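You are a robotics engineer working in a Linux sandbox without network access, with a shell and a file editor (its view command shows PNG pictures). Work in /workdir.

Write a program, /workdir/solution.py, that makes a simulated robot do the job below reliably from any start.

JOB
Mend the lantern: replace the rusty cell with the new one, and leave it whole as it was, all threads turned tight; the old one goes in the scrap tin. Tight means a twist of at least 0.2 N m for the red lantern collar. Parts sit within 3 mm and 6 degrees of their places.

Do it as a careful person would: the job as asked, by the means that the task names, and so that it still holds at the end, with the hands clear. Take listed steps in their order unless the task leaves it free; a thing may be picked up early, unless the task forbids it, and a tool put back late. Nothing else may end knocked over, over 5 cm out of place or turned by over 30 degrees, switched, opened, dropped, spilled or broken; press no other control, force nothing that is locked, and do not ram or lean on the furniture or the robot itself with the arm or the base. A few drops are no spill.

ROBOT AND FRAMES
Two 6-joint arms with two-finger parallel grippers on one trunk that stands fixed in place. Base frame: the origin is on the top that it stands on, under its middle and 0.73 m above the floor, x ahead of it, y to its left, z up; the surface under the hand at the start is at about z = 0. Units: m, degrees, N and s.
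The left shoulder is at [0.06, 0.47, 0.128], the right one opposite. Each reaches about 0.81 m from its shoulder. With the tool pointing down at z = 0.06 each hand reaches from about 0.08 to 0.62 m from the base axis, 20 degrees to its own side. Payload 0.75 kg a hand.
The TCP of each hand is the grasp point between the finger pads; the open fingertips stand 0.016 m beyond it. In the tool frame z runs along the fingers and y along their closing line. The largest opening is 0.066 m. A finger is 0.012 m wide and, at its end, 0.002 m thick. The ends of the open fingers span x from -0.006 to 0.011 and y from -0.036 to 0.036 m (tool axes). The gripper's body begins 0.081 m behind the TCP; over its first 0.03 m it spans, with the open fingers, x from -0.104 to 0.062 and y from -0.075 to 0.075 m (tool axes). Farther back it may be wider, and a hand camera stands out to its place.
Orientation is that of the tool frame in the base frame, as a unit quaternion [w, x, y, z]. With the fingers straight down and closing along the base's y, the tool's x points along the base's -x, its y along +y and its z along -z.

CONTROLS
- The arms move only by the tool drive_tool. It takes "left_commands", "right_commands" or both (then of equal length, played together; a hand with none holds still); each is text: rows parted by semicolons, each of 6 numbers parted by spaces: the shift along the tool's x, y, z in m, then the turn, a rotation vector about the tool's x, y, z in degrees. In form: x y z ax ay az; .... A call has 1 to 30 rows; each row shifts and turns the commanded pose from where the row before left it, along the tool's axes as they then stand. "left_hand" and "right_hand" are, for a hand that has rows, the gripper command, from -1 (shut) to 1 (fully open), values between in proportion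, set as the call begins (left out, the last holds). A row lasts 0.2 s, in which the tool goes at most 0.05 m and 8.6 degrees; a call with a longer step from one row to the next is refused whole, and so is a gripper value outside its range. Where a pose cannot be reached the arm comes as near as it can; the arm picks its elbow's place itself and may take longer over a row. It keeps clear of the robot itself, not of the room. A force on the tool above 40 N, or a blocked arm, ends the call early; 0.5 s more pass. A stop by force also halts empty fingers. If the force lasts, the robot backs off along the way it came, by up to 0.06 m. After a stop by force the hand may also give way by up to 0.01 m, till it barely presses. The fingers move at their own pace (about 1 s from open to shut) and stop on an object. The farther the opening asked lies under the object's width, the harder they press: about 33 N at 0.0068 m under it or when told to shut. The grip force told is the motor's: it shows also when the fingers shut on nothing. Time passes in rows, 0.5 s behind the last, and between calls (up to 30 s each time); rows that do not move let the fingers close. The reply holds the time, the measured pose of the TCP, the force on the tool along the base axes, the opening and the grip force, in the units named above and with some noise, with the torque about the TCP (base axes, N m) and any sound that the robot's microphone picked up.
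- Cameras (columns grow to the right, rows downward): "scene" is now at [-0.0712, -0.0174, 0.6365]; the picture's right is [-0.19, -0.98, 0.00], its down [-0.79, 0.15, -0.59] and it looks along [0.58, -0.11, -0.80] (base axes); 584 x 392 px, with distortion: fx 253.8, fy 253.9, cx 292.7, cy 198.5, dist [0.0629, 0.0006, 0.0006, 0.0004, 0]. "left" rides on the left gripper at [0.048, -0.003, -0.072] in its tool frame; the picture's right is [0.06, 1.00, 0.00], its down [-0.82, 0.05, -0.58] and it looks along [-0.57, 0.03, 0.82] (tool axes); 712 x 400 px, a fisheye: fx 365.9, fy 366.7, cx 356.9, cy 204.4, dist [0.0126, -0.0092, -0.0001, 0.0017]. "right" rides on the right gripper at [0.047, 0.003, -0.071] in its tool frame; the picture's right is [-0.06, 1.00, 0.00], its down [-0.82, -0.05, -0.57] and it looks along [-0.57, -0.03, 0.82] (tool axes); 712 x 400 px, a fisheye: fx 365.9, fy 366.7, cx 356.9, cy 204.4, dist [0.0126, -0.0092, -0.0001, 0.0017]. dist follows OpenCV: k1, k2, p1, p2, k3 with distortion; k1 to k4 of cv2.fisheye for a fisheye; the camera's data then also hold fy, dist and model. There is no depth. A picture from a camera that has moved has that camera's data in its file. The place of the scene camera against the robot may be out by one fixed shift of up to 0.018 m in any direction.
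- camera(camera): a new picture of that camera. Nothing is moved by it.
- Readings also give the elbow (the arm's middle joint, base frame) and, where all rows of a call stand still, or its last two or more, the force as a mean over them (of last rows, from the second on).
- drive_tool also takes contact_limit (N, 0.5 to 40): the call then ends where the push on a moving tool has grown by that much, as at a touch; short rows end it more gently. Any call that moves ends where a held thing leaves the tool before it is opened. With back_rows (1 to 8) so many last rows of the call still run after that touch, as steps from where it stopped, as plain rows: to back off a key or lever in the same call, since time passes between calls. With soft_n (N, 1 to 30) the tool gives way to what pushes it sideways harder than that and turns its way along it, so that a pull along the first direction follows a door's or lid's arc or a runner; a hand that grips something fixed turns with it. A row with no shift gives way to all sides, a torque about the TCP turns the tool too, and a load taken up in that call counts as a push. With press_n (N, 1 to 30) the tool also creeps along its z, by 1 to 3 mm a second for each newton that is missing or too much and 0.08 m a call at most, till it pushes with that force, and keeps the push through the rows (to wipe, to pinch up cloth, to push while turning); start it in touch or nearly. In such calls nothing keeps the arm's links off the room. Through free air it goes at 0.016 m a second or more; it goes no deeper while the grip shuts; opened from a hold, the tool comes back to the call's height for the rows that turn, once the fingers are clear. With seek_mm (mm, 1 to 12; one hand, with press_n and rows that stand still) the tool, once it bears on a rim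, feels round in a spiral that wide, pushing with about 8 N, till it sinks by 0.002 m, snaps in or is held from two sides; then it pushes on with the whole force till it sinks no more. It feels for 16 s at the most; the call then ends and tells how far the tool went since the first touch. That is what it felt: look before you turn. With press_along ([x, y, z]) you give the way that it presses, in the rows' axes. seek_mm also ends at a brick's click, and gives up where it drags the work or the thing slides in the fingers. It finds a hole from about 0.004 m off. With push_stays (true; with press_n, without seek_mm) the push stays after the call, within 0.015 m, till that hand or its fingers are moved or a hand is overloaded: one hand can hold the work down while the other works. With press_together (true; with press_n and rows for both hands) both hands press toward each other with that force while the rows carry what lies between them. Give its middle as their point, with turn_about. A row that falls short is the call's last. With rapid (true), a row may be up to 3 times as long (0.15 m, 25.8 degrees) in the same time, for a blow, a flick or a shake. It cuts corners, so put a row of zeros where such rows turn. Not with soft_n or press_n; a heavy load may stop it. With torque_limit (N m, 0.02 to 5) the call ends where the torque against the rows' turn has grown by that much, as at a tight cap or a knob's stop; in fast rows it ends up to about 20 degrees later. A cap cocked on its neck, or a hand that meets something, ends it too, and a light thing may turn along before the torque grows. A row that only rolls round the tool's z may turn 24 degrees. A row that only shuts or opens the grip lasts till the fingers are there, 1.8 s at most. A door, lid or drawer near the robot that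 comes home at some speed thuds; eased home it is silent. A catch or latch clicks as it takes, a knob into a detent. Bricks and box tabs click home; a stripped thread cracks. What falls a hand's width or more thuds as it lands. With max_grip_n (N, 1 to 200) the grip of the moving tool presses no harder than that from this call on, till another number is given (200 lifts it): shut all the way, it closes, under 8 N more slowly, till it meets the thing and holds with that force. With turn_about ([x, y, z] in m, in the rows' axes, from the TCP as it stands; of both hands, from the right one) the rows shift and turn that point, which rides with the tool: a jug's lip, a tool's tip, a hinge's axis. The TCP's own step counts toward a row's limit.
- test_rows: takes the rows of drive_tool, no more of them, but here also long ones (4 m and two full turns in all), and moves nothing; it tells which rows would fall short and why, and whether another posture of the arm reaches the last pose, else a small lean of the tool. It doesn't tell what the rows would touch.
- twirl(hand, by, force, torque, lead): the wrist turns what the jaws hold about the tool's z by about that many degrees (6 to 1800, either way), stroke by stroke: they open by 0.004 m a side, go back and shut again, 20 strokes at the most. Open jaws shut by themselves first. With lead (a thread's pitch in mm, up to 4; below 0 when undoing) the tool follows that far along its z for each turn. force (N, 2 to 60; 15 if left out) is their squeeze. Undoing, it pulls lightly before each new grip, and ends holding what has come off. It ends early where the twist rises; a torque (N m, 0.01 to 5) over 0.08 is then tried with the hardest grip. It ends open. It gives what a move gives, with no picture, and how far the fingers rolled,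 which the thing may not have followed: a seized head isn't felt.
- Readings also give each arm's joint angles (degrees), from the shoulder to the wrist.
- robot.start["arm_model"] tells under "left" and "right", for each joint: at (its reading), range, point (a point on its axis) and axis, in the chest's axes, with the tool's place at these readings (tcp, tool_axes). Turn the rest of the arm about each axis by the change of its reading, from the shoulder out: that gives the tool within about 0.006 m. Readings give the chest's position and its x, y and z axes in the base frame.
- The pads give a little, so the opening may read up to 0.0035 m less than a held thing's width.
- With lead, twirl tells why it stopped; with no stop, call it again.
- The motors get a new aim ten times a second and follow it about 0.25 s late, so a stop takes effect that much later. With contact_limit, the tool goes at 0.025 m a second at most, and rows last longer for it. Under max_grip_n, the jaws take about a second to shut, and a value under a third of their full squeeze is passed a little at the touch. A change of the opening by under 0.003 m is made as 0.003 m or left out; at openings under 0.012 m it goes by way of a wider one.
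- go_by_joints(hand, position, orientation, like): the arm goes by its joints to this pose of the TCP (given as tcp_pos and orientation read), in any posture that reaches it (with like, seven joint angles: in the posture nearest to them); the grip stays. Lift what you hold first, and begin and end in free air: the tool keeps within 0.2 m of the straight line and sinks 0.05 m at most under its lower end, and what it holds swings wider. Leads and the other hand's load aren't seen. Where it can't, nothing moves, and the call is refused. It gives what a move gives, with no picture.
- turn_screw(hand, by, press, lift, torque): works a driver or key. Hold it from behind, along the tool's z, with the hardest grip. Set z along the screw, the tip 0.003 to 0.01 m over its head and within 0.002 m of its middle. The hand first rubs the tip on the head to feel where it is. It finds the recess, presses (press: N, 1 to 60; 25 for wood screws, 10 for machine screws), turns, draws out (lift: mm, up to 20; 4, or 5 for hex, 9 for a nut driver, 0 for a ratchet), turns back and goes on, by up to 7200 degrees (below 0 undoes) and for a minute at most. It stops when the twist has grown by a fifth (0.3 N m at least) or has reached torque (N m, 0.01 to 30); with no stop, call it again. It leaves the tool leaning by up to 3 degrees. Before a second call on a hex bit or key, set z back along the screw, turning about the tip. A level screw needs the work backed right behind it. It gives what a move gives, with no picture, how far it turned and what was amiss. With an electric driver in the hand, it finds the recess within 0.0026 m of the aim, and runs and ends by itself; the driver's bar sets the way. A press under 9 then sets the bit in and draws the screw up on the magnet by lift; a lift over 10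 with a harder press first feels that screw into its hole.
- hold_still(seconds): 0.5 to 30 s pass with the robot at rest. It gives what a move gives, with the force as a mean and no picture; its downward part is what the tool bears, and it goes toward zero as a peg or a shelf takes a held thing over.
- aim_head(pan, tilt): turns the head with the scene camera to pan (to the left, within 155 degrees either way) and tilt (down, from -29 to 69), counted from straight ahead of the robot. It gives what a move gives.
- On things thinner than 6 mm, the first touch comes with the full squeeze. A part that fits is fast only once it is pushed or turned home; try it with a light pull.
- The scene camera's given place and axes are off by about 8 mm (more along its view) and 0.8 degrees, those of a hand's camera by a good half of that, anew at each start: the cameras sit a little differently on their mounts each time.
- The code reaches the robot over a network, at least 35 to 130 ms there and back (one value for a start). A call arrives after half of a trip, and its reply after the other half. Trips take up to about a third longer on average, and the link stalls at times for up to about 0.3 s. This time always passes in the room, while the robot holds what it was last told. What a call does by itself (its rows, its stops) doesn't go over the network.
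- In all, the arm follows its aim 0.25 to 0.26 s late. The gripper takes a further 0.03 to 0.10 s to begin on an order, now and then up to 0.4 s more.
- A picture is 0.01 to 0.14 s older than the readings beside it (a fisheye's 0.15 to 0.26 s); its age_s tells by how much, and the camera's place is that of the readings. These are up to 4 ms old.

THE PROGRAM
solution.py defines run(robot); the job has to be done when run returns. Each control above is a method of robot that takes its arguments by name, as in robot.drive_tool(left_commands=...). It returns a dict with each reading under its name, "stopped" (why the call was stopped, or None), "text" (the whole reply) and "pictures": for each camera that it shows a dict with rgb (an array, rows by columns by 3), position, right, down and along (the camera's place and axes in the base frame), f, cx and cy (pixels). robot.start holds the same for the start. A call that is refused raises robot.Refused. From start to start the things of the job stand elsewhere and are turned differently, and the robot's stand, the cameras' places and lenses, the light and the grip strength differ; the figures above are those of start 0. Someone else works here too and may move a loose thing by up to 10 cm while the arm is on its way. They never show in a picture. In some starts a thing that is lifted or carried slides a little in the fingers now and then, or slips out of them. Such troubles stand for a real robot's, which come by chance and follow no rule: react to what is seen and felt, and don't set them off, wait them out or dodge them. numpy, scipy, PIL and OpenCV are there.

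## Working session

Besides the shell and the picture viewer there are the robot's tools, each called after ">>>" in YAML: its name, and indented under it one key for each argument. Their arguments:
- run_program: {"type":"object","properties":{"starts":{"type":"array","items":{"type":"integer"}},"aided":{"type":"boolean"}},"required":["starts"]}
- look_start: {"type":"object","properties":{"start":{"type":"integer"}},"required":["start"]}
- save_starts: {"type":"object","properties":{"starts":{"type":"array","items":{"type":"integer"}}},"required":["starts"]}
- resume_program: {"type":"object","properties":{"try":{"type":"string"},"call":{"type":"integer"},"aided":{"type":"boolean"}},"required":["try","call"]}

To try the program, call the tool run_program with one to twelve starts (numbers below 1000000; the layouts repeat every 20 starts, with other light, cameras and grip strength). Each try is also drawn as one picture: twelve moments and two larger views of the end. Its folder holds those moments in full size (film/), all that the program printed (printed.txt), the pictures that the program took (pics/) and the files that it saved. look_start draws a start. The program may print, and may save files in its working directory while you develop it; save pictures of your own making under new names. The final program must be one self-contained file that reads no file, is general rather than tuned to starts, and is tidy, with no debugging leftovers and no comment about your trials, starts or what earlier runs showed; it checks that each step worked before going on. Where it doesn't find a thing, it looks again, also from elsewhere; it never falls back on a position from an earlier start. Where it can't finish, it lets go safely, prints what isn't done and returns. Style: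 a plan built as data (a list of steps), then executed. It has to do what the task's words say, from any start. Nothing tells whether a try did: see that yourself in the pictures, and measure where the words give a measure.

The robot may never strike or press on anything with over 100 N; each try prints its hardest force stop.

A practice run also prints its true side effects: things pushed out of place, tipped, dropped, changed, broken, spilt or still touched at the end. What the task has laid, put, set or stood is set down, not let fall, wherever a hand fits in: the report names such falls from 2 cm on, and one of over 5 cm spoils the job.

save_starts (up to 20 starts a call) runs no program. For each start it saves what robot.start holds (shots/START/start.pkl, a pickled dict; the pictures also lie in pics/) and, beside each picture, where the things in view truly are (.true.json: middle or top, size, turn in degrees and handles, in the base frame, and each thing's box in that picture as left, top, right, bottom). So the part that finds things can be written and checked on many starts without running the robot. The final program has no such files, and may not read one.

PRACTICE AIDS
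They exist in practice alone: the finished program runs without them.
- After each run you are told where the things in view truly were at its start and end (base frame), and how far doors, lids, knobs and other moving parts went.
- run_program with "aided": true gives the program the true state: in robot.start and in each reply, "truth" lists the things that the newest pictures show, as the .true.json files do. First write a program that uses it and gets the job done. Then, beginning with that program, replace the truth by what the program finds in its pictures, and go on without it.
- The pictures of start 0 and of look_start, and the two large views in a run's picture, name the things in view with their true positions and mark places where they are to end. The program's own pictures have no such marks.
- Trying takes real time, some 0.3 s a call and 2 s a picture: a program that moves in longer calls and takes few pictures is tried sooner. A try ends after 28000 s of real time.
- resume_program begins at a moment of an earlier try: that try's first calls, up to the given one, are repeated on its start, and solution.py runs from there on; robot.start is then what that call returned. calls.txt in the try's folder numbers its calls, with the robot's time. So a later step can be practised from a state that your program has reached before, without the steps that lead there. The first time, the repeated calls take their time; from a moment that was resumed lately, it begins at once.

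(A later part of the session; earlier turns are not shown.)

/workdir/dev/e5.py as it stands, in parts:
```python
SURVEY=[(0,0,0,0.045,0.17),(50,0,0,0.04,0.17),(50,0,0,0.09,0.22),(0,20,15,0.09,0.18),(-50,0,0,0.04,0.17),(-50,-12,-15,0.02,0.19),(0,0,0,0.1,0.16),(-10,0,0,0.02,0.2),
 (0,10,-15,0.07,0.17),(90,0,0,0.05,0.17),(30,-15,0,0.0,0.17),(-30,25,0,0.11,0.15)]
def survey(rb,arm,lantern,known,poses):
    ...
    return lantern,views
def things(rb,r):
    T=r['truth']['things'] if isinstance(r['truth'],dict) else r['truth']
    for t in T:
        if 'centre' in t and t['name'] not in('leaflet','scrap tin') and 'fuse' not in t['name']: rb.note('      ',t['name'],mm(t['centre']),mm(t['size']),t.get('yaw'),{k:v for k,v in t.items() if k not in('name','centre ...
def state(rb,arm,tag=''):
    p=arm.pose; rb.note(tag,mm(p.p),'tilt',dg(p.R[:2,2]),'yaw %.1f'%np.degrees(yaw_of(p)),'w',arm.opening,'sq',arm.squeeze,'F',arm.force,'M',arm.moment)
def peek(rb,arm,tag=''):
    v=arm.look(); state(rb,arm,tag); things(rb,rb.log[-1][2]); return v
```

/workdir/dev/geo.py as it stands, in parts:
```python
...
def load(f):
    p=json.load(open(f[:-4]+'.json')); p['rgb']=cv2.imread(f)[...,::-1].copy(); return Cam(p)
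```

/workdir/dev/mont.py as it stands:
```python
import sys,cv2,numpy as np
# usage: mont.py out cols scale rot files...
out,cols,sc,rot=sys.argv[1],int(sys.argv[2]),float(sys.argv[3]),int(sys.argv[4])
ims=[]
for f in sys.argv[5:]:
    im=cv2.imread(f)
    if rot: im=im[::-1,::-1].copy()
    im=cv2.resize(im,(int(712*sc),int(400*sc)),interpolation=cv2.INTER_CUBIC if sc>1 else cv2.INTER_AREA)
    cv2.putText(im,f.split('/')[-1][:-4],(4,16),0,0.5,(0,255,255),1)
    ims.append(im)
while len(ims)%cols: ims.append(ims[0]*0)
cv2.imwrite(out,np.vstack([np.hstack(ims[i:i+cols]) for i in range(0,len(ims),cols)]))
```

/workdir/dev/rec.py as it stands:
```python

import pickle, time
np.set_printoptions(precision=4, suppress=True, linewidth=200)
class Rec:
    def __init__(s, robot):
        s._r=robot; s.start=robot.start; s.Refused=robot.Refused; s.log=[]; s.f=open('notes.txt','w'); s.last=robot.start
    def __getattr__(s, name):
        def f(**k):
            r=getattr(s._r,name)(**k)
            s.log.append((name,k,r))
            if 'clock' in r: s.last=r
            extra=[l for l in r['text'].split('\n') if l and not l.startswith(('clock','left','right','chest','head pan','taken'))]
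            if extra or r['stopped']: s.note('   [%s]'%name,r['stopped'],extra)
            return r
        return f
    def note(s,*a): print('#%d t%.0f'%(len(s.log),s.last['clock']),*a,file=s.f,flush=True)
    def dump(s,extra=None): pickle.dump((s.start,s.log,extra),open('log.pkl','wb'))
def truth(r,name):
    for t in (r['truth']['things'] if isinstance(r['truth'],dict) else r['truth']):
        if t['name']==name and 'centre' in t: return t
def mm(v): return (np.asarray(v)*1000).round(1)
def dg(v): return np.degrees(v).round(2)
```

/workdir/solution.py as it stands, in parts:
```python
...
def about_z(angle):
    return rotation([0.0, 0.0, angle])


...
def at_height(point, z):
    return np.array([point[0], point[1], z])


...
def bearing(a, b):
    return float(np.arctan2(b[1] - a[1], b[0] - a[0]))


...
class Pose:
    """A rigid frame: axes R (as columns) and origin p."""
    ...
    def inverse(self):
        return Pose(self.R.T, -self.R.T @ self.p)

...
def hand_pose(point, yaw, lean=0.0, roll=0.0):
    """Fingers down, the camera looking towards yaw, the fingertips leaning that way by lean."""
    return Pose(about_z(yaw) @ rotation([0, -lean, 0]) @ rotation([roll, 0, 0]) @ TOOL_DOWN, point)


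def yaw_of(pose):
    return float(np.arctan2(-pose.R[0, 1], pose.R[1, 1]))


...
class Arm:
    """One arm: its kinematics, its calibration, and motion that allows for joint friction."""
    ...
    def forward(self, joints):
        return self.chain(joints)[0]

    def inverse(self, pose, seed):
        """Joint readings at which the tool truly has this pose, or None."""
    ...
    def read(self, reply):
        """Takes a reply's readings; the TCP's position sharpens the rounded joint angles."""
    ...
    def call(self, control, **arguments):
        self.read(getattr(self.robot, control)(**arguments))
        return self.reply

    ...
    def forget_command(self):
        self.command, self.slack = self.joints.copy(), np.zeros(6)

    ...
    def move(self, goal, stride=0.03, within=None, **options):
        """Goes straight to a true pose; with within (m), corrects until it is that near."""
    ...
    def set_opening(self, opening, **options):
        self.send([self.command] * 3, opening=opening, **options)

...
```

```bash
cd /workdir; cat runs/007_start0/notes.txt | cut -c1-230 | grep -v "  cell \|switch dome\|reflector\|light head" | sed -n '13,150p'
```

```text
#37 t45 calib 29 0.6165599922844944 [ 0.   -1.06  1.23 -0.95  0.61  3.51] [ 47.5  -4.5 -79.7] [325.8 163.1   0. ] [0.  0.  0.3] 0.7572710514068604
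#45 t56 grip [326.1 162.6  70. ] tilt [ 0.43 -0.01] yaw -49.0 w 0.0568 sq 22.6 F [ 1.5 -1.4  6.9] M [ 0.28  0.06 -0.07]
#45 t56        clear lantern globe [330. 160.  92.] [49. 49. 65.] -90.0 {'tilt': 0}
#45 t56        red lantern collar [330. 160.  59.] [58. 58. 42.] -90.0 {'tilt': 0}
#45 t56        red lantern foot [329. 160.  28.] [92. 94. 56.] -90.0 {'tilt': 0}
#46 t135    [twirl] None ['fingers rolled: -691.0', 'strokes: 6']
#48 t136 twirl [323.5 170.6  73.4] tilt [-0.49  0.78] yaw 108.7 w 0.066 sq 0.1 F [ 0.3 -0.2  0.2] M [ 0.01  0.06 -0.01]
#48 t136        clear lantern globe [330. 161.  92.] [49. 49. 65.] -89.0 {'tilt': 0}
#48 t136        red lantern collar [330. 161.  67.] [58. 58. 42.] -115.0 {'tilt': 0}
#48 t136        red lantern foot [330. 161.  28.] [92. 94. 56.] -89.0 {'tilt': 0}
#49 t211    [twirl] None ['fingers rolled: -229.0', 'strokes: 4']
#51 t212 twirl [325.8 162.7  67.5] tilt [-1.61  0.83] yaw 103.8 w 0.066 sq 0.1 F [ 1.4 -1.   0.8] M [ 0.18  0.04 -0.04]
#51 t212        clear lantern globe [331. 160.  92.] [49. 49. 65.] -90.0 {'tilt': 0}
#51 t212        red lantern collar [331. 160.  69.] [58. 58. 42.] 51.0 {'tilt': 0}
#51 t212        red lantern foot [330. 160.  28.] [92. 94. 56.] -90.0 {'tilt': 0}
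#54 t214 lift [325.4 164.   92.1] tilt [-0.46  0.35] yaw 103.7 w 0.066 sq 0.0 F [ 1.4 -0.8 -2.2] M [-0.06 -0.01  0.02]
#54 t214        clear lantern globe [331. 160.  92.] [49. 49. 65.] -90.0 {'tilt': 0}
#54 t214        red lantern collar [331. 160.  69.] [58. 58. 42.] 51.0 {'tilt': 0}
#54 t214        red lantern foot [330. 160.  28.] [92. 94. 56.] -90.0 {'tilt': 0}
#57 t217 lift [326.2 163.  109.6] tilt [-0.23  0.08] yaw 103.8 w 0.066 sq 0.1 F [ 0.5 -0.3 -2.9] M [-0.14 -0.09  0.04]
#57 t217        clear lantern globe [331. 160.  92.] [49. 49. 65.] -90.0 {'tilt': 0}
#57 t217        red lantern collar [331. 160.  69.] [58. 58. 42.] 51.0 {'tilt': 0}
#57 t217        red lantern foot [330. 160.  28.] [92. 94. 56.] -90.0 {'tilt': 0}
#60 t220 lift [325.8 163.2 139.9] tilt [0.17 0.07] yaw 103.9 w 0.066 sq 0.1 F [ 0.8 -0.3 -3.3] M [-0.12 -0.1  -0.01]
#60 t220        clear lantern globe [331. 160.  92.] [49. 49. 65.] -90.0 {'tilt': 0}
#60 t220        red lantern collar [331. 160.  69.] [58. 58. 42.] 51.0 {'tilt': 0}
#60 t220        red lantern foot [330. 160.  28.] [92. 94. 56.] -90.0 {'tilt': 0}
#63 t224 lift [325.9 162.9 190.3] tilt [ 0.44 -0.12] yaw 103.6 w 0.066 sq 0.1 F [ 0.5 -0.1 -2.6] M [-0.11 -0.06  0.  ]
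#63 t224        clear lantern globe [331. 160.  92.] [49. 49. 65.] -90.0 {'tilt': 0}
#63 t224        red lantern collar [331. 160.  69.] [58. 58. 42.] 51.0 {'tilt': 0}
#63 t224        red lantern foot [330. 160.  28.] [92. 94. 56.] -90.0 {'tilt': 0}
#69 t234 over spot [360.2 290.   44.5] tilt [0.12 0.24] yaw -49.3 w 0.066 sq 0.0 F [ 1.2 -0.7 -3.7] M [-0.01  0.04  0.01]
#69 t234        clear lantern globe [331. 160.  92.] [49. 49. 65.] -90.0 {'tilt': 0}
#69 t234        red lantern collar [331. 160.  69.] [58. 58. 42.] 51.0 {'tilt': 0}
#69 t234        red lantern foot [330. 160.  28.] [92. 94. 56.] -90.0 {'tilt': 0}
#70 t236 down [359.5 289.9  40. ] tilt [ 0.27 -0.03] yaw -49.0 w 0.066 sq 0.0 F [ 0.7 -0.3  2.9] M [ 0.08  0.05 -0.01]
#71 t237 down [358.9 290.7  34.3] tilt [-0.59  0.01] yaw -48.6 w 0.066 sq 0.0 F [-1.9  0.7  0.6] M [ 0.12  0.09 -0.05]
#72 t237 down [361.6 290.7  33.4] tilt [ 0.29 -0.05] yaw -48.5 w 0.066 sq 0.0 F [ 1.4 -0.1  1.3] M [0.04 0.1  0.01]
#73 t239 down [360.  290.1  30.4] tilt [ 0.05 -0.1 ] yaw -49.1 w 0.066 sq 0.0 F [-0.9  0.7  1.8] M [-0.05 -0.08  0.03]
#74 t240 down [360.3 290.   27.4] tilt [0.05 0.09] yaw -49.1 w 0.066 sq 0.0 F [0.5 0.8 2.5] M [0.04 0.16 0.  ]
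#75 t241 down [360.7 288.8  24.9] tilt [ 0.14 -0.23] yaw -48.9 w 0.066 sq 0.1 F [1.3 0.  3.1] M [ 0.09  0.08 -0.01]
#76 t242 down [359.8 289.4  21. ] tilt [-0.19 -0.03] yaw -48.8 w 0.066 sq 0.0 F [ 0.6 -1.2  1.6] M [0.01 0.11 0.04]
#78 t243 set [359.6 289.9  20.5] tilt [-0.13  0.1 ] yaw -49.0 w 0.066 sq 0.1 F [ 0.6 -0.5  1.9] M [0.05 0.13 0.01]
#78 t243        clear lantern globe [331. 160.  92.] [49. 49. 65.] -90.0 {'tilt': 0}
#78 t243        red lantern collar [331. 160.  69.] [58. 58. 42.] 51.0 {'tilt': 0}
#78 t243        red lantern foot [330. 160.  28.] [92. 94. 56.] -90.0 {'tilt': 0}
#81 t245 open [359.2 290.2  20.2] tilt [-0.19  0.14] yaw -49.0 w 0.066 sq 0.0 F [ 0.5 -0.1  2.5] M [0.04 0.14 0.04]
#81 t245        clear lantern globe [331. 160.  92.] [49. 49. 65.] -90.0 {'tilt': 0}
#81 t245        red lantern collar [331. 160.  69.] [58. 58. 42.] 51.0 {'tilt': 0}
#81 t245        red lantern foot [330. 160.  28.] [92. 94. 56.] -90.0 {'tilt': 0}
#85 t251 around [320.5 334.3 143.1] tilt [ 0.44 -0.17] yaw -49.2 w 0.066 sq 0.0 F [ 4.2 -2.3  1. ] M [0.06 0.12 0.04]
#85 t251        clear lantern globe [331. 160.  92.] [49. 49. 65.] -90.0 {'tilt': 0}
#85 t251        red lantern collar [331. 160.  69.] [58. 58. 42.] 51.0 {'tilt': 0}
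#85 t251        red lantern foot [330. 160.  28.] [92. 94. 56.] -90.0 {'tilt': 0}
#88 t254 around [310.5 289.5 139.2] tilt [-0.14  0.18] yaw 2.5 w 0.066 sq 0.1 F [-2.7  1.9 -1.4] M [-0.04 -0.13  0.01]
#88 t254        clear lantern globe [331. 160.  92.] [49. 49. 65.] -90.0 {'tilt': 0}
#88 t254        red lantern collar [331. 160.  69.] [58. 58. 42.] 51.0 {'tilt': 0}
#88 t254        red lantern foot [330. 160.  28.] [92. 94. 56.] -90.0 {'tilt': 0}
#91 t258 around [282.  378.8 101. ] tilt [ 0.29 -0.08] yaw -48.8 w 0.066 sq 0.1 F [ 2.3 -0.6  0.1] M [0.   0.12 0.01]
#91 t258        clear lantern globe [331. 160.  92.] [49. 49. 65.] -90.0 {'tilt': 0}
#91 t258        red lantern collar [331. 160.  69.] [58. 58. 42.] 51.0 {'tilt': 0}
#91 t258        red lantern foot [330. 160.  28.] [92. 94. 56.] -90.0 {'tilt': 0}
#94 t261 around [286.2 209.6 167.2] tilt [-0.08  0.31] yaw -49.0 w 0.066 sq 0.1 F [-2.4  1.9 -1.1] M [-0.12 -0.09  0.01]
#94 t261        clear lantern globe [331. 160.  92.] [49. 49. 65.] -90.0 {'tilt': 0}
#94 t261        red lantern collar [331. 160.  69.] [58. 58. 42.] 51.0 {'tilt': 0}
#94 t261        red lantern foot [330. 160.  28.] [92. 94. 56.] -90.0 {'tilt': 0}
#97 t265 around [277.5 160.2 170.2] tilt [-0.18  0.43] yaw 2.6 w 0.066 sq 0.0 F [-2.5  3.9 -2.2] M [-0.14 -0.04  0.01]
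#97 t265        clear lantern globe [331. 160.  92.] [49. 49. 65.] -90.0 {'tilt': 0}
#97 t265        red lantern collar [331. 160.  69.] [58. 58. 42.] 51.0 {'tilt': 0}
#97 t265        red lantern foot [330. 160.  28.] [92. 94. 56.] -90.0 {'tilt': 0}
#100 t269 around [247.3 253.4 130.7] tilt [ 0.14 -0.35] yaw -48.8 w 0.066 sq 0.0 F [ 3.3 -3.5  0.6] M [ 0.13  0.05 -0.03]
#100 t269        clear lantern globe [331. 160.  92.] [49. 49. 65.] -90.0 {'tilt': 0}
#100 t269        red lantern collar [331. 160.  69.] [58. 58. 42.] 51.0 {'tilt': 0}
#100 t269        red lantern foot [330. 160.  28.] [92. 94. 56.] -90.0 {'tilt': 0}
#107 t278 globe [326.  163.9 107.3] tilt [ 0.2  -0.18] yaw -48.8 w 0.0443 sq 13.1 F [ 2.5 -2.7 -0.7] M [-0.02 -0.03 -0.04]
#107 t278        clear lantern globe [331. 160.  92.] [49. 49. 65.] -90.0 {'tilt': 0}
#107 t278        red lantern collar [331. 160.  69.] [58. 58. 42.] 51.0 {'tilt': 0}
#107 t278        red lantern foot [330. 160.  28.] [92. 94. 56.] -90.0 {'tilt': 0}
#110 t280 lift [326.  163.4 116.5] tilt [-0.3   0.26] yaw -48.8 w 0.0443 sq 12.7 F [ 0.3  0.6 -3.5] M [-0.05 -0.12 -0.05]
#110 t280        clear lantern globe [331. 160. 101.] [49. 49. 65.] -90.0 {'tilt': 1}
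#110 t280        red lantern collar [331. 160.  69.] [58. 58. 42.] 51.0 {'tilt': 0}
#110 t280        red lantern foot [330. 160.  28.] [92. 94. 56.] -90.0 {'tilt': 0}
#113 t283 lift [324.1 164.5 130.6] tilt [-0.98  1.22] yaw -48.8 w 0.0443 sq 12.8 F [  1.9  -1.3 -10.4] M [-0.1  -0.09  0.05]
#113 t283        clear lantern globe [329. 161. 115.] [49. 49. 65.] -90.0 {'tilt': 0}
#113 t283        red lantern collar [329. 161.  82.] [58. 58. 42.] 51.0 {'tilt': 0}
#113 t283        red lantern foot [328. 161.  41.] [92. 94. 56.] -90.0 {'tilt': 0}
#116 t287 lift [326.1 162.2 190.2] tilt [0.04 0.04] yaw -49.1 w 0.0443 sq 12.6 F [ 1.1  0.1 -8.4] M [-0.11 -0.12  0.01]
#116 t287        clear lantern globe [331. 159. 175.] [49. 49. 65.] -90.0 {'tilt': 1}
#116 t287        red lantern collar [332. 158. 141.] [58. 58. 42.] 51.0 {'tilt': 1}
#116 t287        red lantern foot [332. 157. 101.] [92. 94. 56.] -90.0 {'tilt': 1}
#120 t293    [drive_tool] stopped in row 8 (left hand): the force on the tool passed its limit at 48 N (the readings are from after the stop); the commanded pose is now the measured one ['stops so far: 1, the hardest at 48 N', 'st
```

```bash
cd /workdir; python - <<'E'
import pickle
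st,log,_=pickle.load(open('runs/007_start0/log.pkl','rb'))
print(st['arm_model']['left']['range'])
print(log[45][2]['text']); print(log[44][2]['text'])
E
cat > dev/e6.py <<'E'
def run(robot):
    rb=Rec(robot); rng=np.random.default_rng(0)
    try:
        left,right=Arm(rb,'left'),Arm(rb,'right')
        L=np.array(truth(robot.start,'red lantern collar')['centre']); L[2]=0
        right.move(hand_pose([0.22,-0.3,0.22],0.5))
        lantern,views=survey(rb,left,Pose(np.eye(3),L),False,SURVEY)
        yaw=bearing(left.shoulder,L); P=lantern.p; y0=yaw
        def go(p,z,stride=.02,within=.0015): left.move(hand_pose(at_height(p,z),yaw),stride=stride,within=within)
        def roll(a,dz=0,**k):
            n=int(np.ceil(abs(a)/20)); r=left.call('drive_tool',left_commands=';'.join(['0 0 %.5f 0 0 %.3f'%(-dz/n,a/n)]*n),**k)
            left.command=left.command+[0,0,0,0,0,np.radians(a)*np.sign(left.axes[5]@left.home.R[:,2])]
            if dz:
                off=left.offsets; left.offsets=off*0; left.command=left.inverse(left.forward(left.command)@Pose(np.eye(3),[0,0,-dz]),left.command); left.offsets=off
            if r['stopped']: left.forget_command()
        def around(p,z=.17):
            for dy,back,zz in ((0,.06,z),(.9,.05,z),(0,.12,z-.04)):
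                left.move(hand_pose(at_height(p,zz)+about_z(yaw+dy)@[-back,0,0],yaw+dy)); peek(rb,left,'around')
        go(P,.15); go(P,.105,.01); go(P,.071,.01)
        roll(90)
        for k in range(10):
            yaw=yaw_of(left.pose); go(P,.071+.002*k,.01,.001); state(rb,left,'open')
            left.set_opening(0,max_grip_n=25); state(rb,left,'grip')
            roll(-180,.002); peek(rb,left,'turned %d'%k)
            if k==9: break
            left.set_opening(.066); state(rb,left,'opened'); roll(180)
        yaw=yaw_of(left.pose)
        for z in (.1,.11,.14,.19): go(P,z,.006,None); peek(rb,left,'lift')
        if truth(rb.log[-1][2],'red lantern foot')['centre'][2]>.035: return
        yaw=y0
        spots=[np.array(s) for s in ([.36,.29,0],[.28,.31,0],[.2,.2,0],[.2,.1,0])]
        def put(S,z):
            go(S,.19); go(S,z+.015); peek(rb,left,'over spot')
            for k in range(7):
                go(S,z+.009-.003*k,.003,None); state(rb,left,'down')
            peek(rb,left,'set'); left.set_opening(.066); peek(rb,left,'open'); go(S,.19,.015,None); around(S,.14)
        put(spots[0],.033); around(P)
        go(P,.17); go(P,.108,.01); left.set_opening(0,max_grip_n=15); peek(rb,left,'globe')
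        for z in (.12,.14,.19): go(P,z,.006,None); peek(rb,left,'lift')
        put(spots[1],.049); around(P)
        go(P,.17); go(P,.075,.01); left.set_opening(0,max_grip_n=15); peek(rb,left,'head')
        for z in (.085,.11,.19): go(P,z,.006,None); peek(rb,left,'lift')
        put(spots[2],.02); around(P)
    finally: rb.dump()
E
python - <<'E'
s=open('/workdir/dev/e5.py').read()
a=s.index('def things'); b=s.index('def state')
s=s[:a]+'''SHORT={'white light head':'head','silver reflector':'refl','clear lantern globe':'globe','red lantern collar':'collar','red lantern foot':'foot'}
def things(rb,r):
    T=r['truth']['things'] if isinstance(r['truth'],dict) else r['truth']
    out=[]
    for t in T:
        if 'centre' in t and (t['name'] in SHORT or 'cell' in t['name']):
            s='%s %s y%d t%d'%(SHORT.get(t['name'],t['name']),' '.join('%d'%round(v*1000) for v in t['centre']),t['yaw'],t.get('tilt',0))
            if rb.__dict__.setdefault('seen',{}).get(t['name'])!=s: out.append(s)
            rb.seen[t['name']]=s
    if out: rb.note('          ',' | '.join(out))
'''+s[b:]
open('/workdir/dev/e5.py','w').write(s)
E
cat src/[123]*.py dev/rec.py dev/e5.py dev/e6.py > solution.py
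```

```text
[[-175.0, 175.0], [-104.0, 70.0], [0.0, 0.0], [2.0, 178.0], [-175.0, 175.0], [-105.0, 126.0], [-175.0, 175.0]]
clock: 135.2
left_tcp_pos: [0.3266, 0.1625, 0.0717]
left_orientation: [0.006, 0.797, -0.605, -0.002]
left_force: [0.0, 0.3, 0.4]
left_mean force: [0.65, -0.32, 0.07]
left_moment: [-0.02, 0.07, -0.01]
left_gripper_width: 0.066
left_gripper_force: 0.0
left_joint angles: [48.7, 15.4, 0.0, 100.3, 0.8, 64.4, 153.9]
left_elbow: [0.15, 0.3671, 0.4011]
right_tcp_pos: [0.2179, -0.3038, 0.2208]
right_orientation: [0.003, -0.246, 0.969, 0.004]
right_force: [-0.3, -0.1, -1.0]
right_mean force: [-0.07, 0.13, -0.11]
right_moment: [0.0, 0.0, 0.04]
right_gripper_width: 0.066
right_gripper_force: 0.0
right_joint angles: [46.3, -24.9, 0.0, 115.8, 0.3, 88.6, 17.7]
right_elbow: [0.0098, -0.5221, 0.4251]
chest position: [0.0001, 0.0, 0.128]
chest axes: [[1.0, 0.0, 0.0], [0.0, 1.0, 0.0], [0.0, 0.0, 1.0]]
head pan, tilt: [-11.1, 53.6]
fingers rolled: -691.0
strokes: 6
taken
```

>>> run_program:
  starts: [0]
  aided: true

```text
start 0: the program ran to its end; ended at 333 s after 278 calls; force stops 0; side effects: none; picture: runs/008_start0/film.png
truly, at the start (base frame, m): cell middle [0.319, 0.05, 0.035], turned 66.0 degrees; white light head middle [0.33, 0.16, 0.085], turned -90.0 degrees; silver reflector middle [0.33, 0.16, 0.09], turned -90.0 degrees; clear lantern globe middle [0.33, 0.16, 0.092], turned -90.0 degrees; red lantern collar middle [0.33, 0.16, 0.059], turned -90.0 degrees; scrap tin top [0.349, -0.082, 0.004], turned -166.0 degrees; scrap tin middle [0.349, -0.082, 0.02], turned -166.0 degrees; red lantern foot middle [0.329, 0.16, 0.028], turned -90.0 degrees; leaflet middle [0.554, 0.165, 0.133], turned -88.0 degrees;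 porcelain fuse cover middle [0.38, -0.36, 0.016], turned -86.0 degrees; red cartridge fuse middle [0.275, -0.368, 0.011], turned -86.0 degrees
truly, at the end (base frame, m): cell middle [0.319, 0.05, 0.035], turned 66.0 degrees; white light head middle [0.207, 0.193, 0.029], turned -86.0 degrees; silver reflector middle [0.206, 0.193, 0.034], turned -87.0 degrees; clear lantern globe middle [0.288, 0.305, 0.033], turned -89.0 degrees; red lantern collar middle [0.368, 0.285, 0.021], turned 173.0 degrees; rusty cell middle [0.33, 0.159, 0.043], turned -90.0 degrees; scrap tin top [0.349, -0.082, 0.004], turned -166.0 degrees; red lantern foot middle [0.33, 0.16, 0.028], turned -90.0 degrees; red cartridge fuse middle [0.275, -0.368, 0.011], turned -86.0 degrees; blue cartridge fuse middle [0.275, -0.434, 0.011], turned -87.0 degrees; porcelain fuse cover middle [0.38, -0.36, 0.016], turned -86.0 degrees; porcelain fuse cover middle [0.38, -0.43, 0.016], turned -88.0 degrees; yellow cartridge fuse middle [0.275, -0.5, 0.011], turned -95.0 degrees; leaflet middle [0.554, 0.165, 0.133], turned -88.0 degrees; scrap tin middle [0.349, -0.082, 0.02], turned -166.0 degrees; porcelain fuse cover middle [0.38, -0.5, 0.016], turned -93.0 degrees
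```

```bash
cd /workdir; cat runs/008_start0/notes.txt | cut -c1-200 | sed -n '13,250p' | grep -v around;  ls runs/008_start0/pics | grep png | tr '\n' ' '
```

```text
#37 t46 calib 29 0.6632840562125019 [ 0.   -1.15  1.32 -0.9   0.56  3.73] [ 47.5  -4.4 -79.8] [325.4 163.    0. ] [0.  0.  0.5] 0.8705708980560303
#48 t59 open [325.5 162.9  72.3] tilt [-0.02  0.09] yaw -138.9 w 0.066 sq 0.1 F [-0.7 -0.6  0.8] M [-0.05  0.01  0.03]
#49 t60 grip [325.3 163.3  71.9] tilt [-0.07  0.15] yaw -138.9 w 0.0571 sq 22.3 F [-3.   2.3  1.4] M [-0.04 -0.13 -0.04]
#52 t64 turned 0 [325.2 163.4  72.8] tilt [0.03 0.27] yaw 40.8 w 0.057 sq 22.4 F [0.1 0.1 2.7] M [-0.18 -0.09 -0.04]
#52 t64            cell 319 50 35 y66 t0 | head 331 159 85 y-90 t0 | refl 331 159 90 y-90 t0 | globe 331 159 92 y-90 t0 | collar 331 159 61 y90 t0 | foot 330 159 28 y-90 t0
#53 t65 opened [325.2 163.5  72.7] tilt [0.02 0.29] yaw 41.0 w 0.066 sq 0.1 F [-0.2  1.   0.2] M [-0.06 -0.09 -0.02]
#55 t68 open [325.5 163.5  73.6] tilt [-0.13  0.2 ] yaw -138.7 w 0.066 sq 0.1 F [ 0.3 -0.2 -3.4] M [-0.06 -0.15 -0.02]
#56 t70 grip [325.3 163.8  74.6] tilt [-0.21  0.17] yaw -138.7 w 0.0571 sq 22.5 F [-0.3  0.5 -1.9] M [-0.07 -0.15  0.02]
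#59 t73 turned 1 [325.2 162.7  76.6] tilt [0.01 0.04] yaw 40.9 w 0.0571 sq 22.6 F [ 0.3  0.5 -5.2] M [-0.02  0.01  0.  ]
#59 t73            head 331 158 86 y-90 t1 | refl 331 158 91 y-90 t1 | globe 331 158 92 y-90 t1 | collar 331 158 64 y-91 t1 | foot 330 159 29 y-90 t1
#60 t74 opened [324.9 162.3  77. ] tilt [-0.09 -0.12] yaw 41.2 w 0.066 sq 0.0 F [-0.4 -0.5 -2.3] M [ 0.03 -0.02 -0.02]
#62 t78 open [325.8 163.3  75.1] tilt [0.26 0.04] yaw -138.9 w 0.066 sq 0.1 F [ 1.1 -0.4  2. ] M [0.12 0.15 0.02]
#63 t79 grip [325.2 163.5  74.3] tilt [0.1  0.08] yaw -139.1 w 0.0569 sq 22.6 F [-1.7  0.9  1.6] M [-0.27 -0.21  0.02]
#66 t82 turned 2 [325.4 163.7  75.6] tilt [-0.    0.06] yaw 40.6 w 0.0569 sq 22.2 F [-2.6  1.6  0.3] M [-0.4  -0.28 -0.05]
#66 t82            head 331 159 85 y-90 t0 | refl 331 159 90 y-90 t0 | globe 331 159 92 y-90 t0 | collar 331 159 65 y89 t0 | foot 330 159 28 y-90 t0
#67 t84 opened [325.2 163.9  75.4] tilt [-0.02  0.08] yaw 40.7 w 0.066 sq 0.1 F [ 0.1 -0.7  0.6] M [ 0.09  0.05 -0.02]
#69 t87 open [324.9 163.3  76.1] tilt [-0.25  0.07] yaw -139.0 w 0.066 sq 0.1 F [-0.1 -0.3 -3.1] M [-0.11 -0.09  0.03]
#70 t89 grip [324.7 163.   76.4] tilt [-0.3  -0.02] yaw -139.0 w 0.057 sq 22.5 F [ 0.2 -0.2 -0.2] M [ 0.   -0.13 -0.01]
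#73 t92 turned 3 [324.9 163.1  79.5] tilt [-0.23  0.2 ] yaw 40.6 w 0.0569 sq 22.0 F [-0.2  1.7 -6.7] M [ 0.07 -0.04 -0.02]
#73 t92            head 330 158 86 y-89 t1 | refl 330 158 91 y-89 t1 | globe 330 158 93 y-89 t1 | collar 330 158 68 y-91 t1 | foot 329 159 29 y-89 t1
#74 t93 opened [324.7 162.8  79.9] tilt [-0.26  0.09] yaw 41.0 w 0.066 sq 0.0 F [ 1.4 -1.4 -2.5] M [ 0.02 -0.04  0.01]
#76 t96 open [325.8 163.5  78.3] tilt [0.18 0.14] yaw -138.7 w 0.066 sq 0.0 F [ 2.6 -3.   1. ] M [ 0.09  0.11 -0.02]
#77 t98 grip [325.7 164.1  78. ] tilt [0.12 0.18] yaw -138.8 w 0.057 sq 23.1 F [ 2.9 -2.3 -0.3] M [ 0.13  0.   -0.02]
#80 t101 turned 4 [324.5 163.1  79.4] tilt [0.14 0.03] yaw 40.4 w 0.057 sq 22.4 F [ 0.8 -3.4 -2.8] M [-0.06 -0.02 -0.07]
#80 t101            head 330 159 85 y-90 t0 | refl 330 159 90 y-90 t0 | globe 331 160 92 y-90 t0 | collar 331 159 69 y88 t0 | foot 330 159 28 y-90 t0
#81 t103 opened [325.7 164.1  79.5] tilt [ 0.07 -0.04] yaw 41.1 w 0.066 sq 0.0 F [ 1.2 -1.5 -0.4] M [-0.01 -0.08 -0.03]
#83 t106 open [326.1 163.6  80.9] tilt [-0.1   0.03] yaw -138.4 w 0.066 sq 0.1 F [-2.9  3.7 -0.7] M [-0.09 -0.1   0.02]
#84 t107 grip [325.5 163.7  81. ] tilt [-0.23  0.21] yaw -138.7 w 0.0571 sq 21.9 F [-1.7  2.3  2.8] M [ 0.09  0.06 -0.01]
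#87 t111 turned 5 [325.2 163.2  82. ] tilt [-0.45  0.18] yaw 40.7 w 0.057 sq 21.0 F [-4.   4.3  1.3] M [-0.19 -0.16 -0.06]
#87 t111            head 331 159 85 y-90 t0 | refl 330 158 90 y-90 t0 | globe 331 159 92 y-91 t0 | collar 331 159 71 y-93 t0
#88 t112 opened [325.4 162.5  81.9] tilt [-0.37  0.07] yaw 41.2 w 0.066 sq 0.1 F [-1.8  1.8  0.1] M [ 0.09  0.02 -0.02]
#91 t116 open [325.6 163.7  82.8] tilt [0.   0.23] yaw -138.4 w 0.066 sq 0.0 F [ 2.  -3.5 -1.8] M [-0.1  -0.09 -0.03]
#92 t118 grip [325.2 164.2  82.8] tilt [-0.29  0.12] yaw -138.1 w 0.0572 sq 23.2 F [ 2.6 -2.6  0.3] M [-0.11  0.05  0.03]
#95 t121 turned 6 [324.4 164.5  83.8] tilt [-0.23  0.07] yaw 42.0 w 0.0572 sq 22.5 F [ 2.6 -3.9 -0.5] M [-0.06  0.02 -0.01]
#95 t121            head 329 160 85 y-90 t0 | refl 329 160 90 y-90 t0 | globe 330 160 92 y-90 t0 | collar 330 160 72 y87 t2 | foot 329 161 28 y-90 t0
#96 t122 opened [324.5 164.8  83.9] tilt [-0.15  0.11] yaw 42.0 w 0.066 sq 0.1 F [ 2.7 -2.8 -2.2] M [-0.1  -0.01  0.04]
#99 t126 open [325.1 163.2  85.2] tilt [ 0.08 -0.03] yaw -137.7 w 0.066 sq 0.1 F [ 1.4 -1.6  2.6] M [ 0.15  0.04 -0.04]
#100 t128 grip [325.  163.3  85. ] tilt [ 0.06 -0.  ] yaw -137.4 w 0.0574 sq 22.7 F [0.  0.7 5.1] M [ 0.06  0.07 -0.01]
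#103 t131 turned 7 [325.1 163.8  85.4] tilt [-0.17 -0.04] yaw 42.5 w 0.0574 sq 22.2 F [-0.4  0.   1.7] M [-0.03 -0.03 -0.03]
#103 t131            head 330 160 85 y-90 t0 | refl 330 159 90 y-90 t0 | globe 331 160 92 y-90 t0 | collar 331 159 72 y-94 t2 | foot 330 160 28 y-90 t0
#104 t132 opened [325.1 163.8  85.3] tilt [-0.18 -0.03] yaw 42.5 w 0.066 sq 0.2 F [-0.5  0.9  0.8] M [-0.02 -0.03 -0.03]
#109 t138 open [325.3 162.4  87.9] tilt [ 0.07 -0.28] yaw -136.9 w 0.066 sq 0.1 F [1.9 0.2 0.4] M [ 0.07 -0.01 -0.04]
#110 t140 grip [324.3 164.   85.9] tilt [-0.42  0.31] yaw -136.9 w 0.0574 sq 22.4 F [-1.6  1.7 -0.4] M [-0.17 -0.1  -0.04]
#113 t143 turned 8 [325.2 163.7  86.6] tilt [-0.28  0.25] yaw 43.1 w 0.0574 sq 22.3 F [-1.5  0.7 -0.9] M [-0.11 -0.1  -0.03]
#113 t143            refl 330 160 90 y-90 t0 | globe 331 159 92 y-90 t0 | collar 331 159 72 y87 t2
#114 t144 opened [325.1 163.8  86.4] tilt [-0.35  0.33] yaw 43.1 w 0.066 sq 0.0 F [-0.9  1.3 -0.9] M [-0.09 -0.08  0.03]
#119 t150 open [324.8 162.7  89.3] tilt [-0.08 -0.  ] yaw -136.4 w 0.066 sq 0.0 F [-2.4  1.6  0.3] M [0.1  0.14 0.02]
#120 t151 grip [325.3 162.9  89.3] tilt [0.06 0.11] yaw -136.4 w 0.0572 sq 22.6 F [-4.1  2.9  2.9] M [0.   0.07 0.  ]
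#123 t155 turned 9 [325.8 163.8  89.8] tilt [-0.12  0.22] yaw 43.6 w 0.0572 sq 22.4 F [-3.5  4.  -0.5] M [-0.14 -0.05  0.02]
#123 t155            head 330 159 85 y-90 t0 | refl 330 159 90 y-90 t0 | collar 331 159 72 y-94 t1 | foot 330 159 28 y-90 t0
#126 t157 lift [325.9 163.5  98.9] tilt [0.1  0.08] yaw 43.6 w 0.0572 sq 22.6 F [ 1.1 -0.8 -3.1] M [-0.13 -0.12  0.02]
#126 t157            collar 331 159 81 y-94 t1
#129 t159 lift [326.2 162.6 108.8] tilt [0.05 0.16] yaw 43.6 w 0.0572 sq 22.8 F [ 0.5 -0.2 -3.3] M [-0.13 -0.09  0.01]
#129 t159            globe 331 159 91 y-90 t0 | collar 332 158 91 y-94 t1
#132 t162 lift [324.4 162.7 140.7] tilt [0.04 0.18] yaw 43.7 w 0.0572 sq 22.6 F [ 0.3  0.  -2.2] M [-0.14 -0.04 -0.01]
#132 t162            globe 331 159 92 y-90 t0 | collar 330 158 123 y-93 t1
#135 t166 lift [324.  162.8 192.4] tilt [ 0.06 -0.35] yaw 43.3 w 0.0572 sq 22.7 F [ 0.1 -0.1 -2. ] M [-0.04 -0.12  0.05]
#135 t166            collar 330 158 175 y-94 t0
#140 t174 over spot [360.1 289.4  47.8] tilt [ 0.05 -0.14] yaw -49.1 w 0.0572 sq 22.8 F [ 0.4 -0.5  1.8] M [0.04 0.15 0.07]
#140 t174            collar 367 286 30 y174 t1
#141 t175 down [359.6 289.8  42.7] tilt [ 0.13 -0.18] yaw -49.0 w 0.0572 sq 22.5 F [-0.7 -1.   1.5] M [0.04 0.13 0.03]
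#142 t176 down [359.5 291.3  38.9] tilt [-0.15  0.44] yaw -49.0 w 0.0572 sq 22.1 F [-3.1  2.   5.3] M [-0.02 -0.11 -0.01]
#143 t177 down [360.1 290.4  38.3] tilt [-0.01  0.26] yaw -48.8 w 0.0572 sq 22.4 F [-4.3  2.8 11.1] M [0.23 0.   0.03]
#144 t178 down [363.2 287.5  36.7] tilt [ 0.77 -0.5 ] yaw -49.1 w 0.0574 sq 23.7 F [-2.1  2.  15.5] M [0.15 0.13 0.02]
#145 t180 down [363.5 287.1  32.7] tilt [ 0.88 -0.73] yaw -48.8 w 0.0574 sq 23.8 F [ 1.9 -1.2 16.5] M [ 0.03  0.19 -0.02]
#146 t181 down [361.9 288.5  28.7] tilt [ 0.5  -0.32] yaw -49.0 w 0.057 sq 22.1 F [ 5.3 -4.  14.6] M [0.05 0.06 0.02]
#147 t182 down [361.4 289.   25.1] tilt [ 0.42 -0.27] yaw -48.9 w 0.057 sq 22.6 F [ 5.9 -1.9 15.9] M [0.09 0.04 0.  ]
#149 t183 set [361.2 289.6  24.1] tilt [ 0.34 -0.23] yaw -48.8 w 0.057 sq 21.9 F [ 5.1 -3.  14.9] M [ 0.11  0.01 -0.04]
#149 t183            collar 369 285 21 y173 t0
#152 t186 open [356.1 291.1  18. ] tilt [-0.85  0.4 ] yaw -49.1 w 0.066 sq 0.0 F [ 1.5 -1.1  8.7] M [ 0.15 -0.35  0.01]
#152 t186            collar 368 285 21 y173 t0
#178 t218 globe [324.9 162.7 105.8] tilt [-0.15  0.02] yaw -48.9 w 0.0443 sq 12.9 F [-1.   1.7  4.1] M [-0.03 -0.02 -0.01]
#178 t218            globe 331 159 91 y-90 t0
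#181 t221 lift [325.1 162.9 117.7] tilt [-0.08  0.09] yaw -48.9 w 0.0443 sq 13.4 F [-0.6 -1.1 -3.2] M [-0.11 -0.06  0.  ]
#181 t221            globe 331 159 103 y-90 t0
#184 t223 lift [324.4 163.7 141. ] tilt [-0.11  0.12] yaw -48.9 w 0.0443 sq 12.8 F [-0.5  0.8 -3. ] M [-0.13 -0.06  0.04]
#184 t223            globe 330 160 127 y-90 t0
#187 t227 lift [326.  161.8 190.7] tilt [ 0.01 -0.03] yaw -49.2 w 0.0443 sq 12.8 F [ 0.5 -0.4 -3.6] M [-0.12 -0.05  0.03]
#187 t227            globe 332 158 176 y-90 t0
#192 t233 over spot [279.2 309.9  62.9] tilt [-0.23  0.17] yaw -49.3 w 0.0443 sq 12.8 F [1.1 0.  2. ] M [0.11 0.09 0.01]
#192 t233            globe 286 306 50 y-90 t0
#193 t235 down [279.5 310.   58. ] tilt [-0.04  0.21] yaw -48.7 w 0.0443 sq 12.6 F [ 0.4 -0.8  2.8] M [0.03 0.12 0.01]
#194 t236 down [279.2 309.6  56. ] tilt [ 0.12 -0.1 ] yaw -49.3 w 0.0443 sq 12.1 F [ 1.1 -1.8  2.1] M [ 0.08  0.1  -0.04]
#195 t237 down [279.3 309.8  51.6] tilt [-0.35  0.14] yaw -49.1 w 0.0443 sq 12.7 F [ 0.5 -0.2  1.2] M [ 0.1   0.12 -0.04]
#196 t238 down [282.  310.5  49.4] tilt [ 0.35 -0.08] yaw -48.3 w 0.0443 sq 12.7 F [ 1.4 -1.8  1.5] M [ 0.04  0.11 -0.01]
#197 t239 down [279.1 309.4  46.8] tilt [-0.09 -0.23] yaw -49.1 w 0.0443 sq 12.5 F [1.  1.  0.7] M [0.04 0.11 0.03]
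#198 t240 down [280.1 309.   45.4] tilt [ 0.14 -0.22] yaw -49.2 w 0.0443 sq 12.6 F [-1.8  0.3 10.3] M [ 0.1   0.16 -0.01]
#199 t241 down [281.4 308.2  41.5] tilt [ 0.54 -0.22] yaw -49.5 w 0.0443 sq 13.3 F [-1.1 -1.1 11.6] M [ 0.04  0.17 -0.07]
#201 t242 set [281.4 308.1  41.3] tilt [ 0.57 -0.24] yaw -49.5 w 0.0442 sq 12.8 F [-0.8 -1.  11.7] M [ 0.06  0.17 -0.05]
#201 t242            globe 288 305 33 y-88 t0
#204 t246 open [281.3 308.3  41.4] tilt [ 0.39 -0.4 ] yaw -49.8 w 0.066 sq 0.0 F [-1.9  0.2 -1.9] M [-0.01 -0.14 -0.02]
#204 t246            globe 288 305 33 y-89 t0
#231 t279 head [324.7 163.6  73.1] tilt [-0.14  0.28] yaw -49.2 w 0.0488 sq 13.4 F [ 1.7 -1.4  5. ] M [ 0.12  0.14 -0.09]
#231 t279            head 330 160 85 y-90 t0
#234 t282 lift [325.1 162.9  82.6] tilt [-0.24  0.38] yaw -48.8 w 0.0474 sq 12.7 F [ 0.6 -1.  -3.1] M [-0.07 -0.04  0.02]
#234 t282            head 331 158 94 y-86 t0 | refl 331 158 99 y-87 t0 | foot 330 160 28 y-90 t0
#237 t285 lift [324.9 162.7 110.3] tilt [-0.06 -0.09] yaw -48.8 w 0.0474 sq 12.5 F [ 1.  -1.1 -2.9] M [-0.14 -0.09 -0.01]
#237 t285            head 331 158 122 y-86 t1 | refl 331 158 127 y-87 t1 | rusty cell 330 159 43 y-90 t0
#240 t290 lift [324.8 162.6 189.4] tilt [ 0.09 -0.27] yaw -48.9 w 0.0474 sq 11.9 F [ 0.3 -0.6 -2.5] M [-0.11 -0.05 -0.03]
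#240 t290            head 331 158 201 y-86 t1 | refl 331 158 206 y-87 t1
#247 t297 over spot [200.7 200.3  34.6] tilt [ 0.   -0.16] yaw -48.9 w 0.0474 sq 12.6 F [ 2.3 -3.4 -1.4] M [-0.01 -0.06  0.01]
#247 t297            head 207 195 47 y-86 t1 | refl 206 195 52 y-87 t1
#248 t299 down [198.8 200.2  28.9] tilt [-0.02 -0.08] yaw -48.8 w 0.0474 sq 12.3 F [-0.5  0.9  0.5] M [-0.02  0.   -0.01]
#249 t300 down [199.2 200.   26. ] tilt [-0.04  0.07] yaw -49.3 w 0.0474 sq 12.5 F [-1.6  0.4  1.8] M [0.1  0.14 0.05]
#250 t301 down [199.6 199.3  23.3] tilt [ 0.03 -0.08] yaw -49.0 w 0.0474 sq 12.0 F [0.3 0.1 1.1] M [0.12 0.06 0.04]
#251 t302 down [199.7 200.1  19.3] tilt [-0.08  0.14] yaw -48.9 w 0.0474 sq 13.0 F [-0.6  1.6  0.7] M [-0.04 -0.03  0.03]
#252 t303 down [200.2 199.3  18.3] tilt [ 0.06 -0.12] yaw -48.6 w 0.0474 sq 12.3 F [ 0.8 -0.4  1.5] M [ 0.09  0.1  -0.02]
#253 t304 down [201.  198.6  16.8] tilt [ 0.25 -0.45] yaw -48.8 w 0.0474 sq 12.3 F [-2.6  3.  15.4] M [ 0.27 -0.14  0.02]
#254 t305 down [200.9 198.7  16.7] tilt [ 0.28 -0.51] yaw -48.8 w 0.0474 sq 12.7 F [-3.6  5.3 25.6] M [ 0.52 -0.43  0.17]
#256 t306 set [200.9 198.7  16.7] tilt [ 0.28 -0.51] yaw -48.8 w 0.0474 sq 13.1 F [-3.9  6.8 26.3] M [ 0.49 -0.38  0.18]
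#256 t306            head 207 193 29 y-86 t0 | refl 207 193 34 y-87 t0
#259 t309 open [193.9 193.3  17. ] tilt [ 0.04 -1.04] yaw -49.5 w 0.065 sq 0.3 F [-8.2  0.2 25.2] M [ 0.7  -0.38  0.15]
#259 t309            refl 206 193 34 y-87 t0
000_left.png 000_right.png 000_scene.png 005_left.png 008_left.png 012_left.png 015_left.png 019_left.png 022_left.png 026_left.png 029_left.png 033_left.png 037_left.png 040_left.png 044_left.png 062_left.png 070_left.png 079_left.png 087_left.png 096_left.png 104_left.png 114_left.png 123_left.png 135_left.png 146_left.png 149_left.png 152_left.png 156_left.png 159_left.png 165_left.png 175_left.png 178_left.png 183_left.png 186_left.png 189_left.png 193_left.png 196_left.png 199_left.png 207_left.png 210_left.png 214_left.png 217_left.png 222_left.png 232_left.png 235_left.png 240_left.png 243_left.png 246_left.png 250_left.png 253_left.png 256_left.png 265_left.png 268_left.png 271_left.png 274_left.png 282_left.png 291_left.png 295_left.png 299_left.png 302_left.png 305_left.png 309_left.png 312_left.png 315_left.png 
```

```bash
cd /workdir; P=runs/008_start0/pics; python dev/mont.py dev/m.png 2 1 1 $P/159_left.png $P/165_left.png $P/183_left.png $P/186_left.png $P/193_left.png $P/199_left.png $P/217_left.png $P/222_left.png;  python dev/mont.py dev/m2.png 2 1 1 $P/240_left.png $P/246_left.png $P/250_left.png $P/256_left.png $P/265_left.png $P/274_left.png $P/282_left.png $P/295_left.png; ls $P | grep png | tail -8
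```

```text
291_left.png
295_left.png
299_left.png
302_left.png
305_left.png
309_left.png
312_left.png
315_left.png
```

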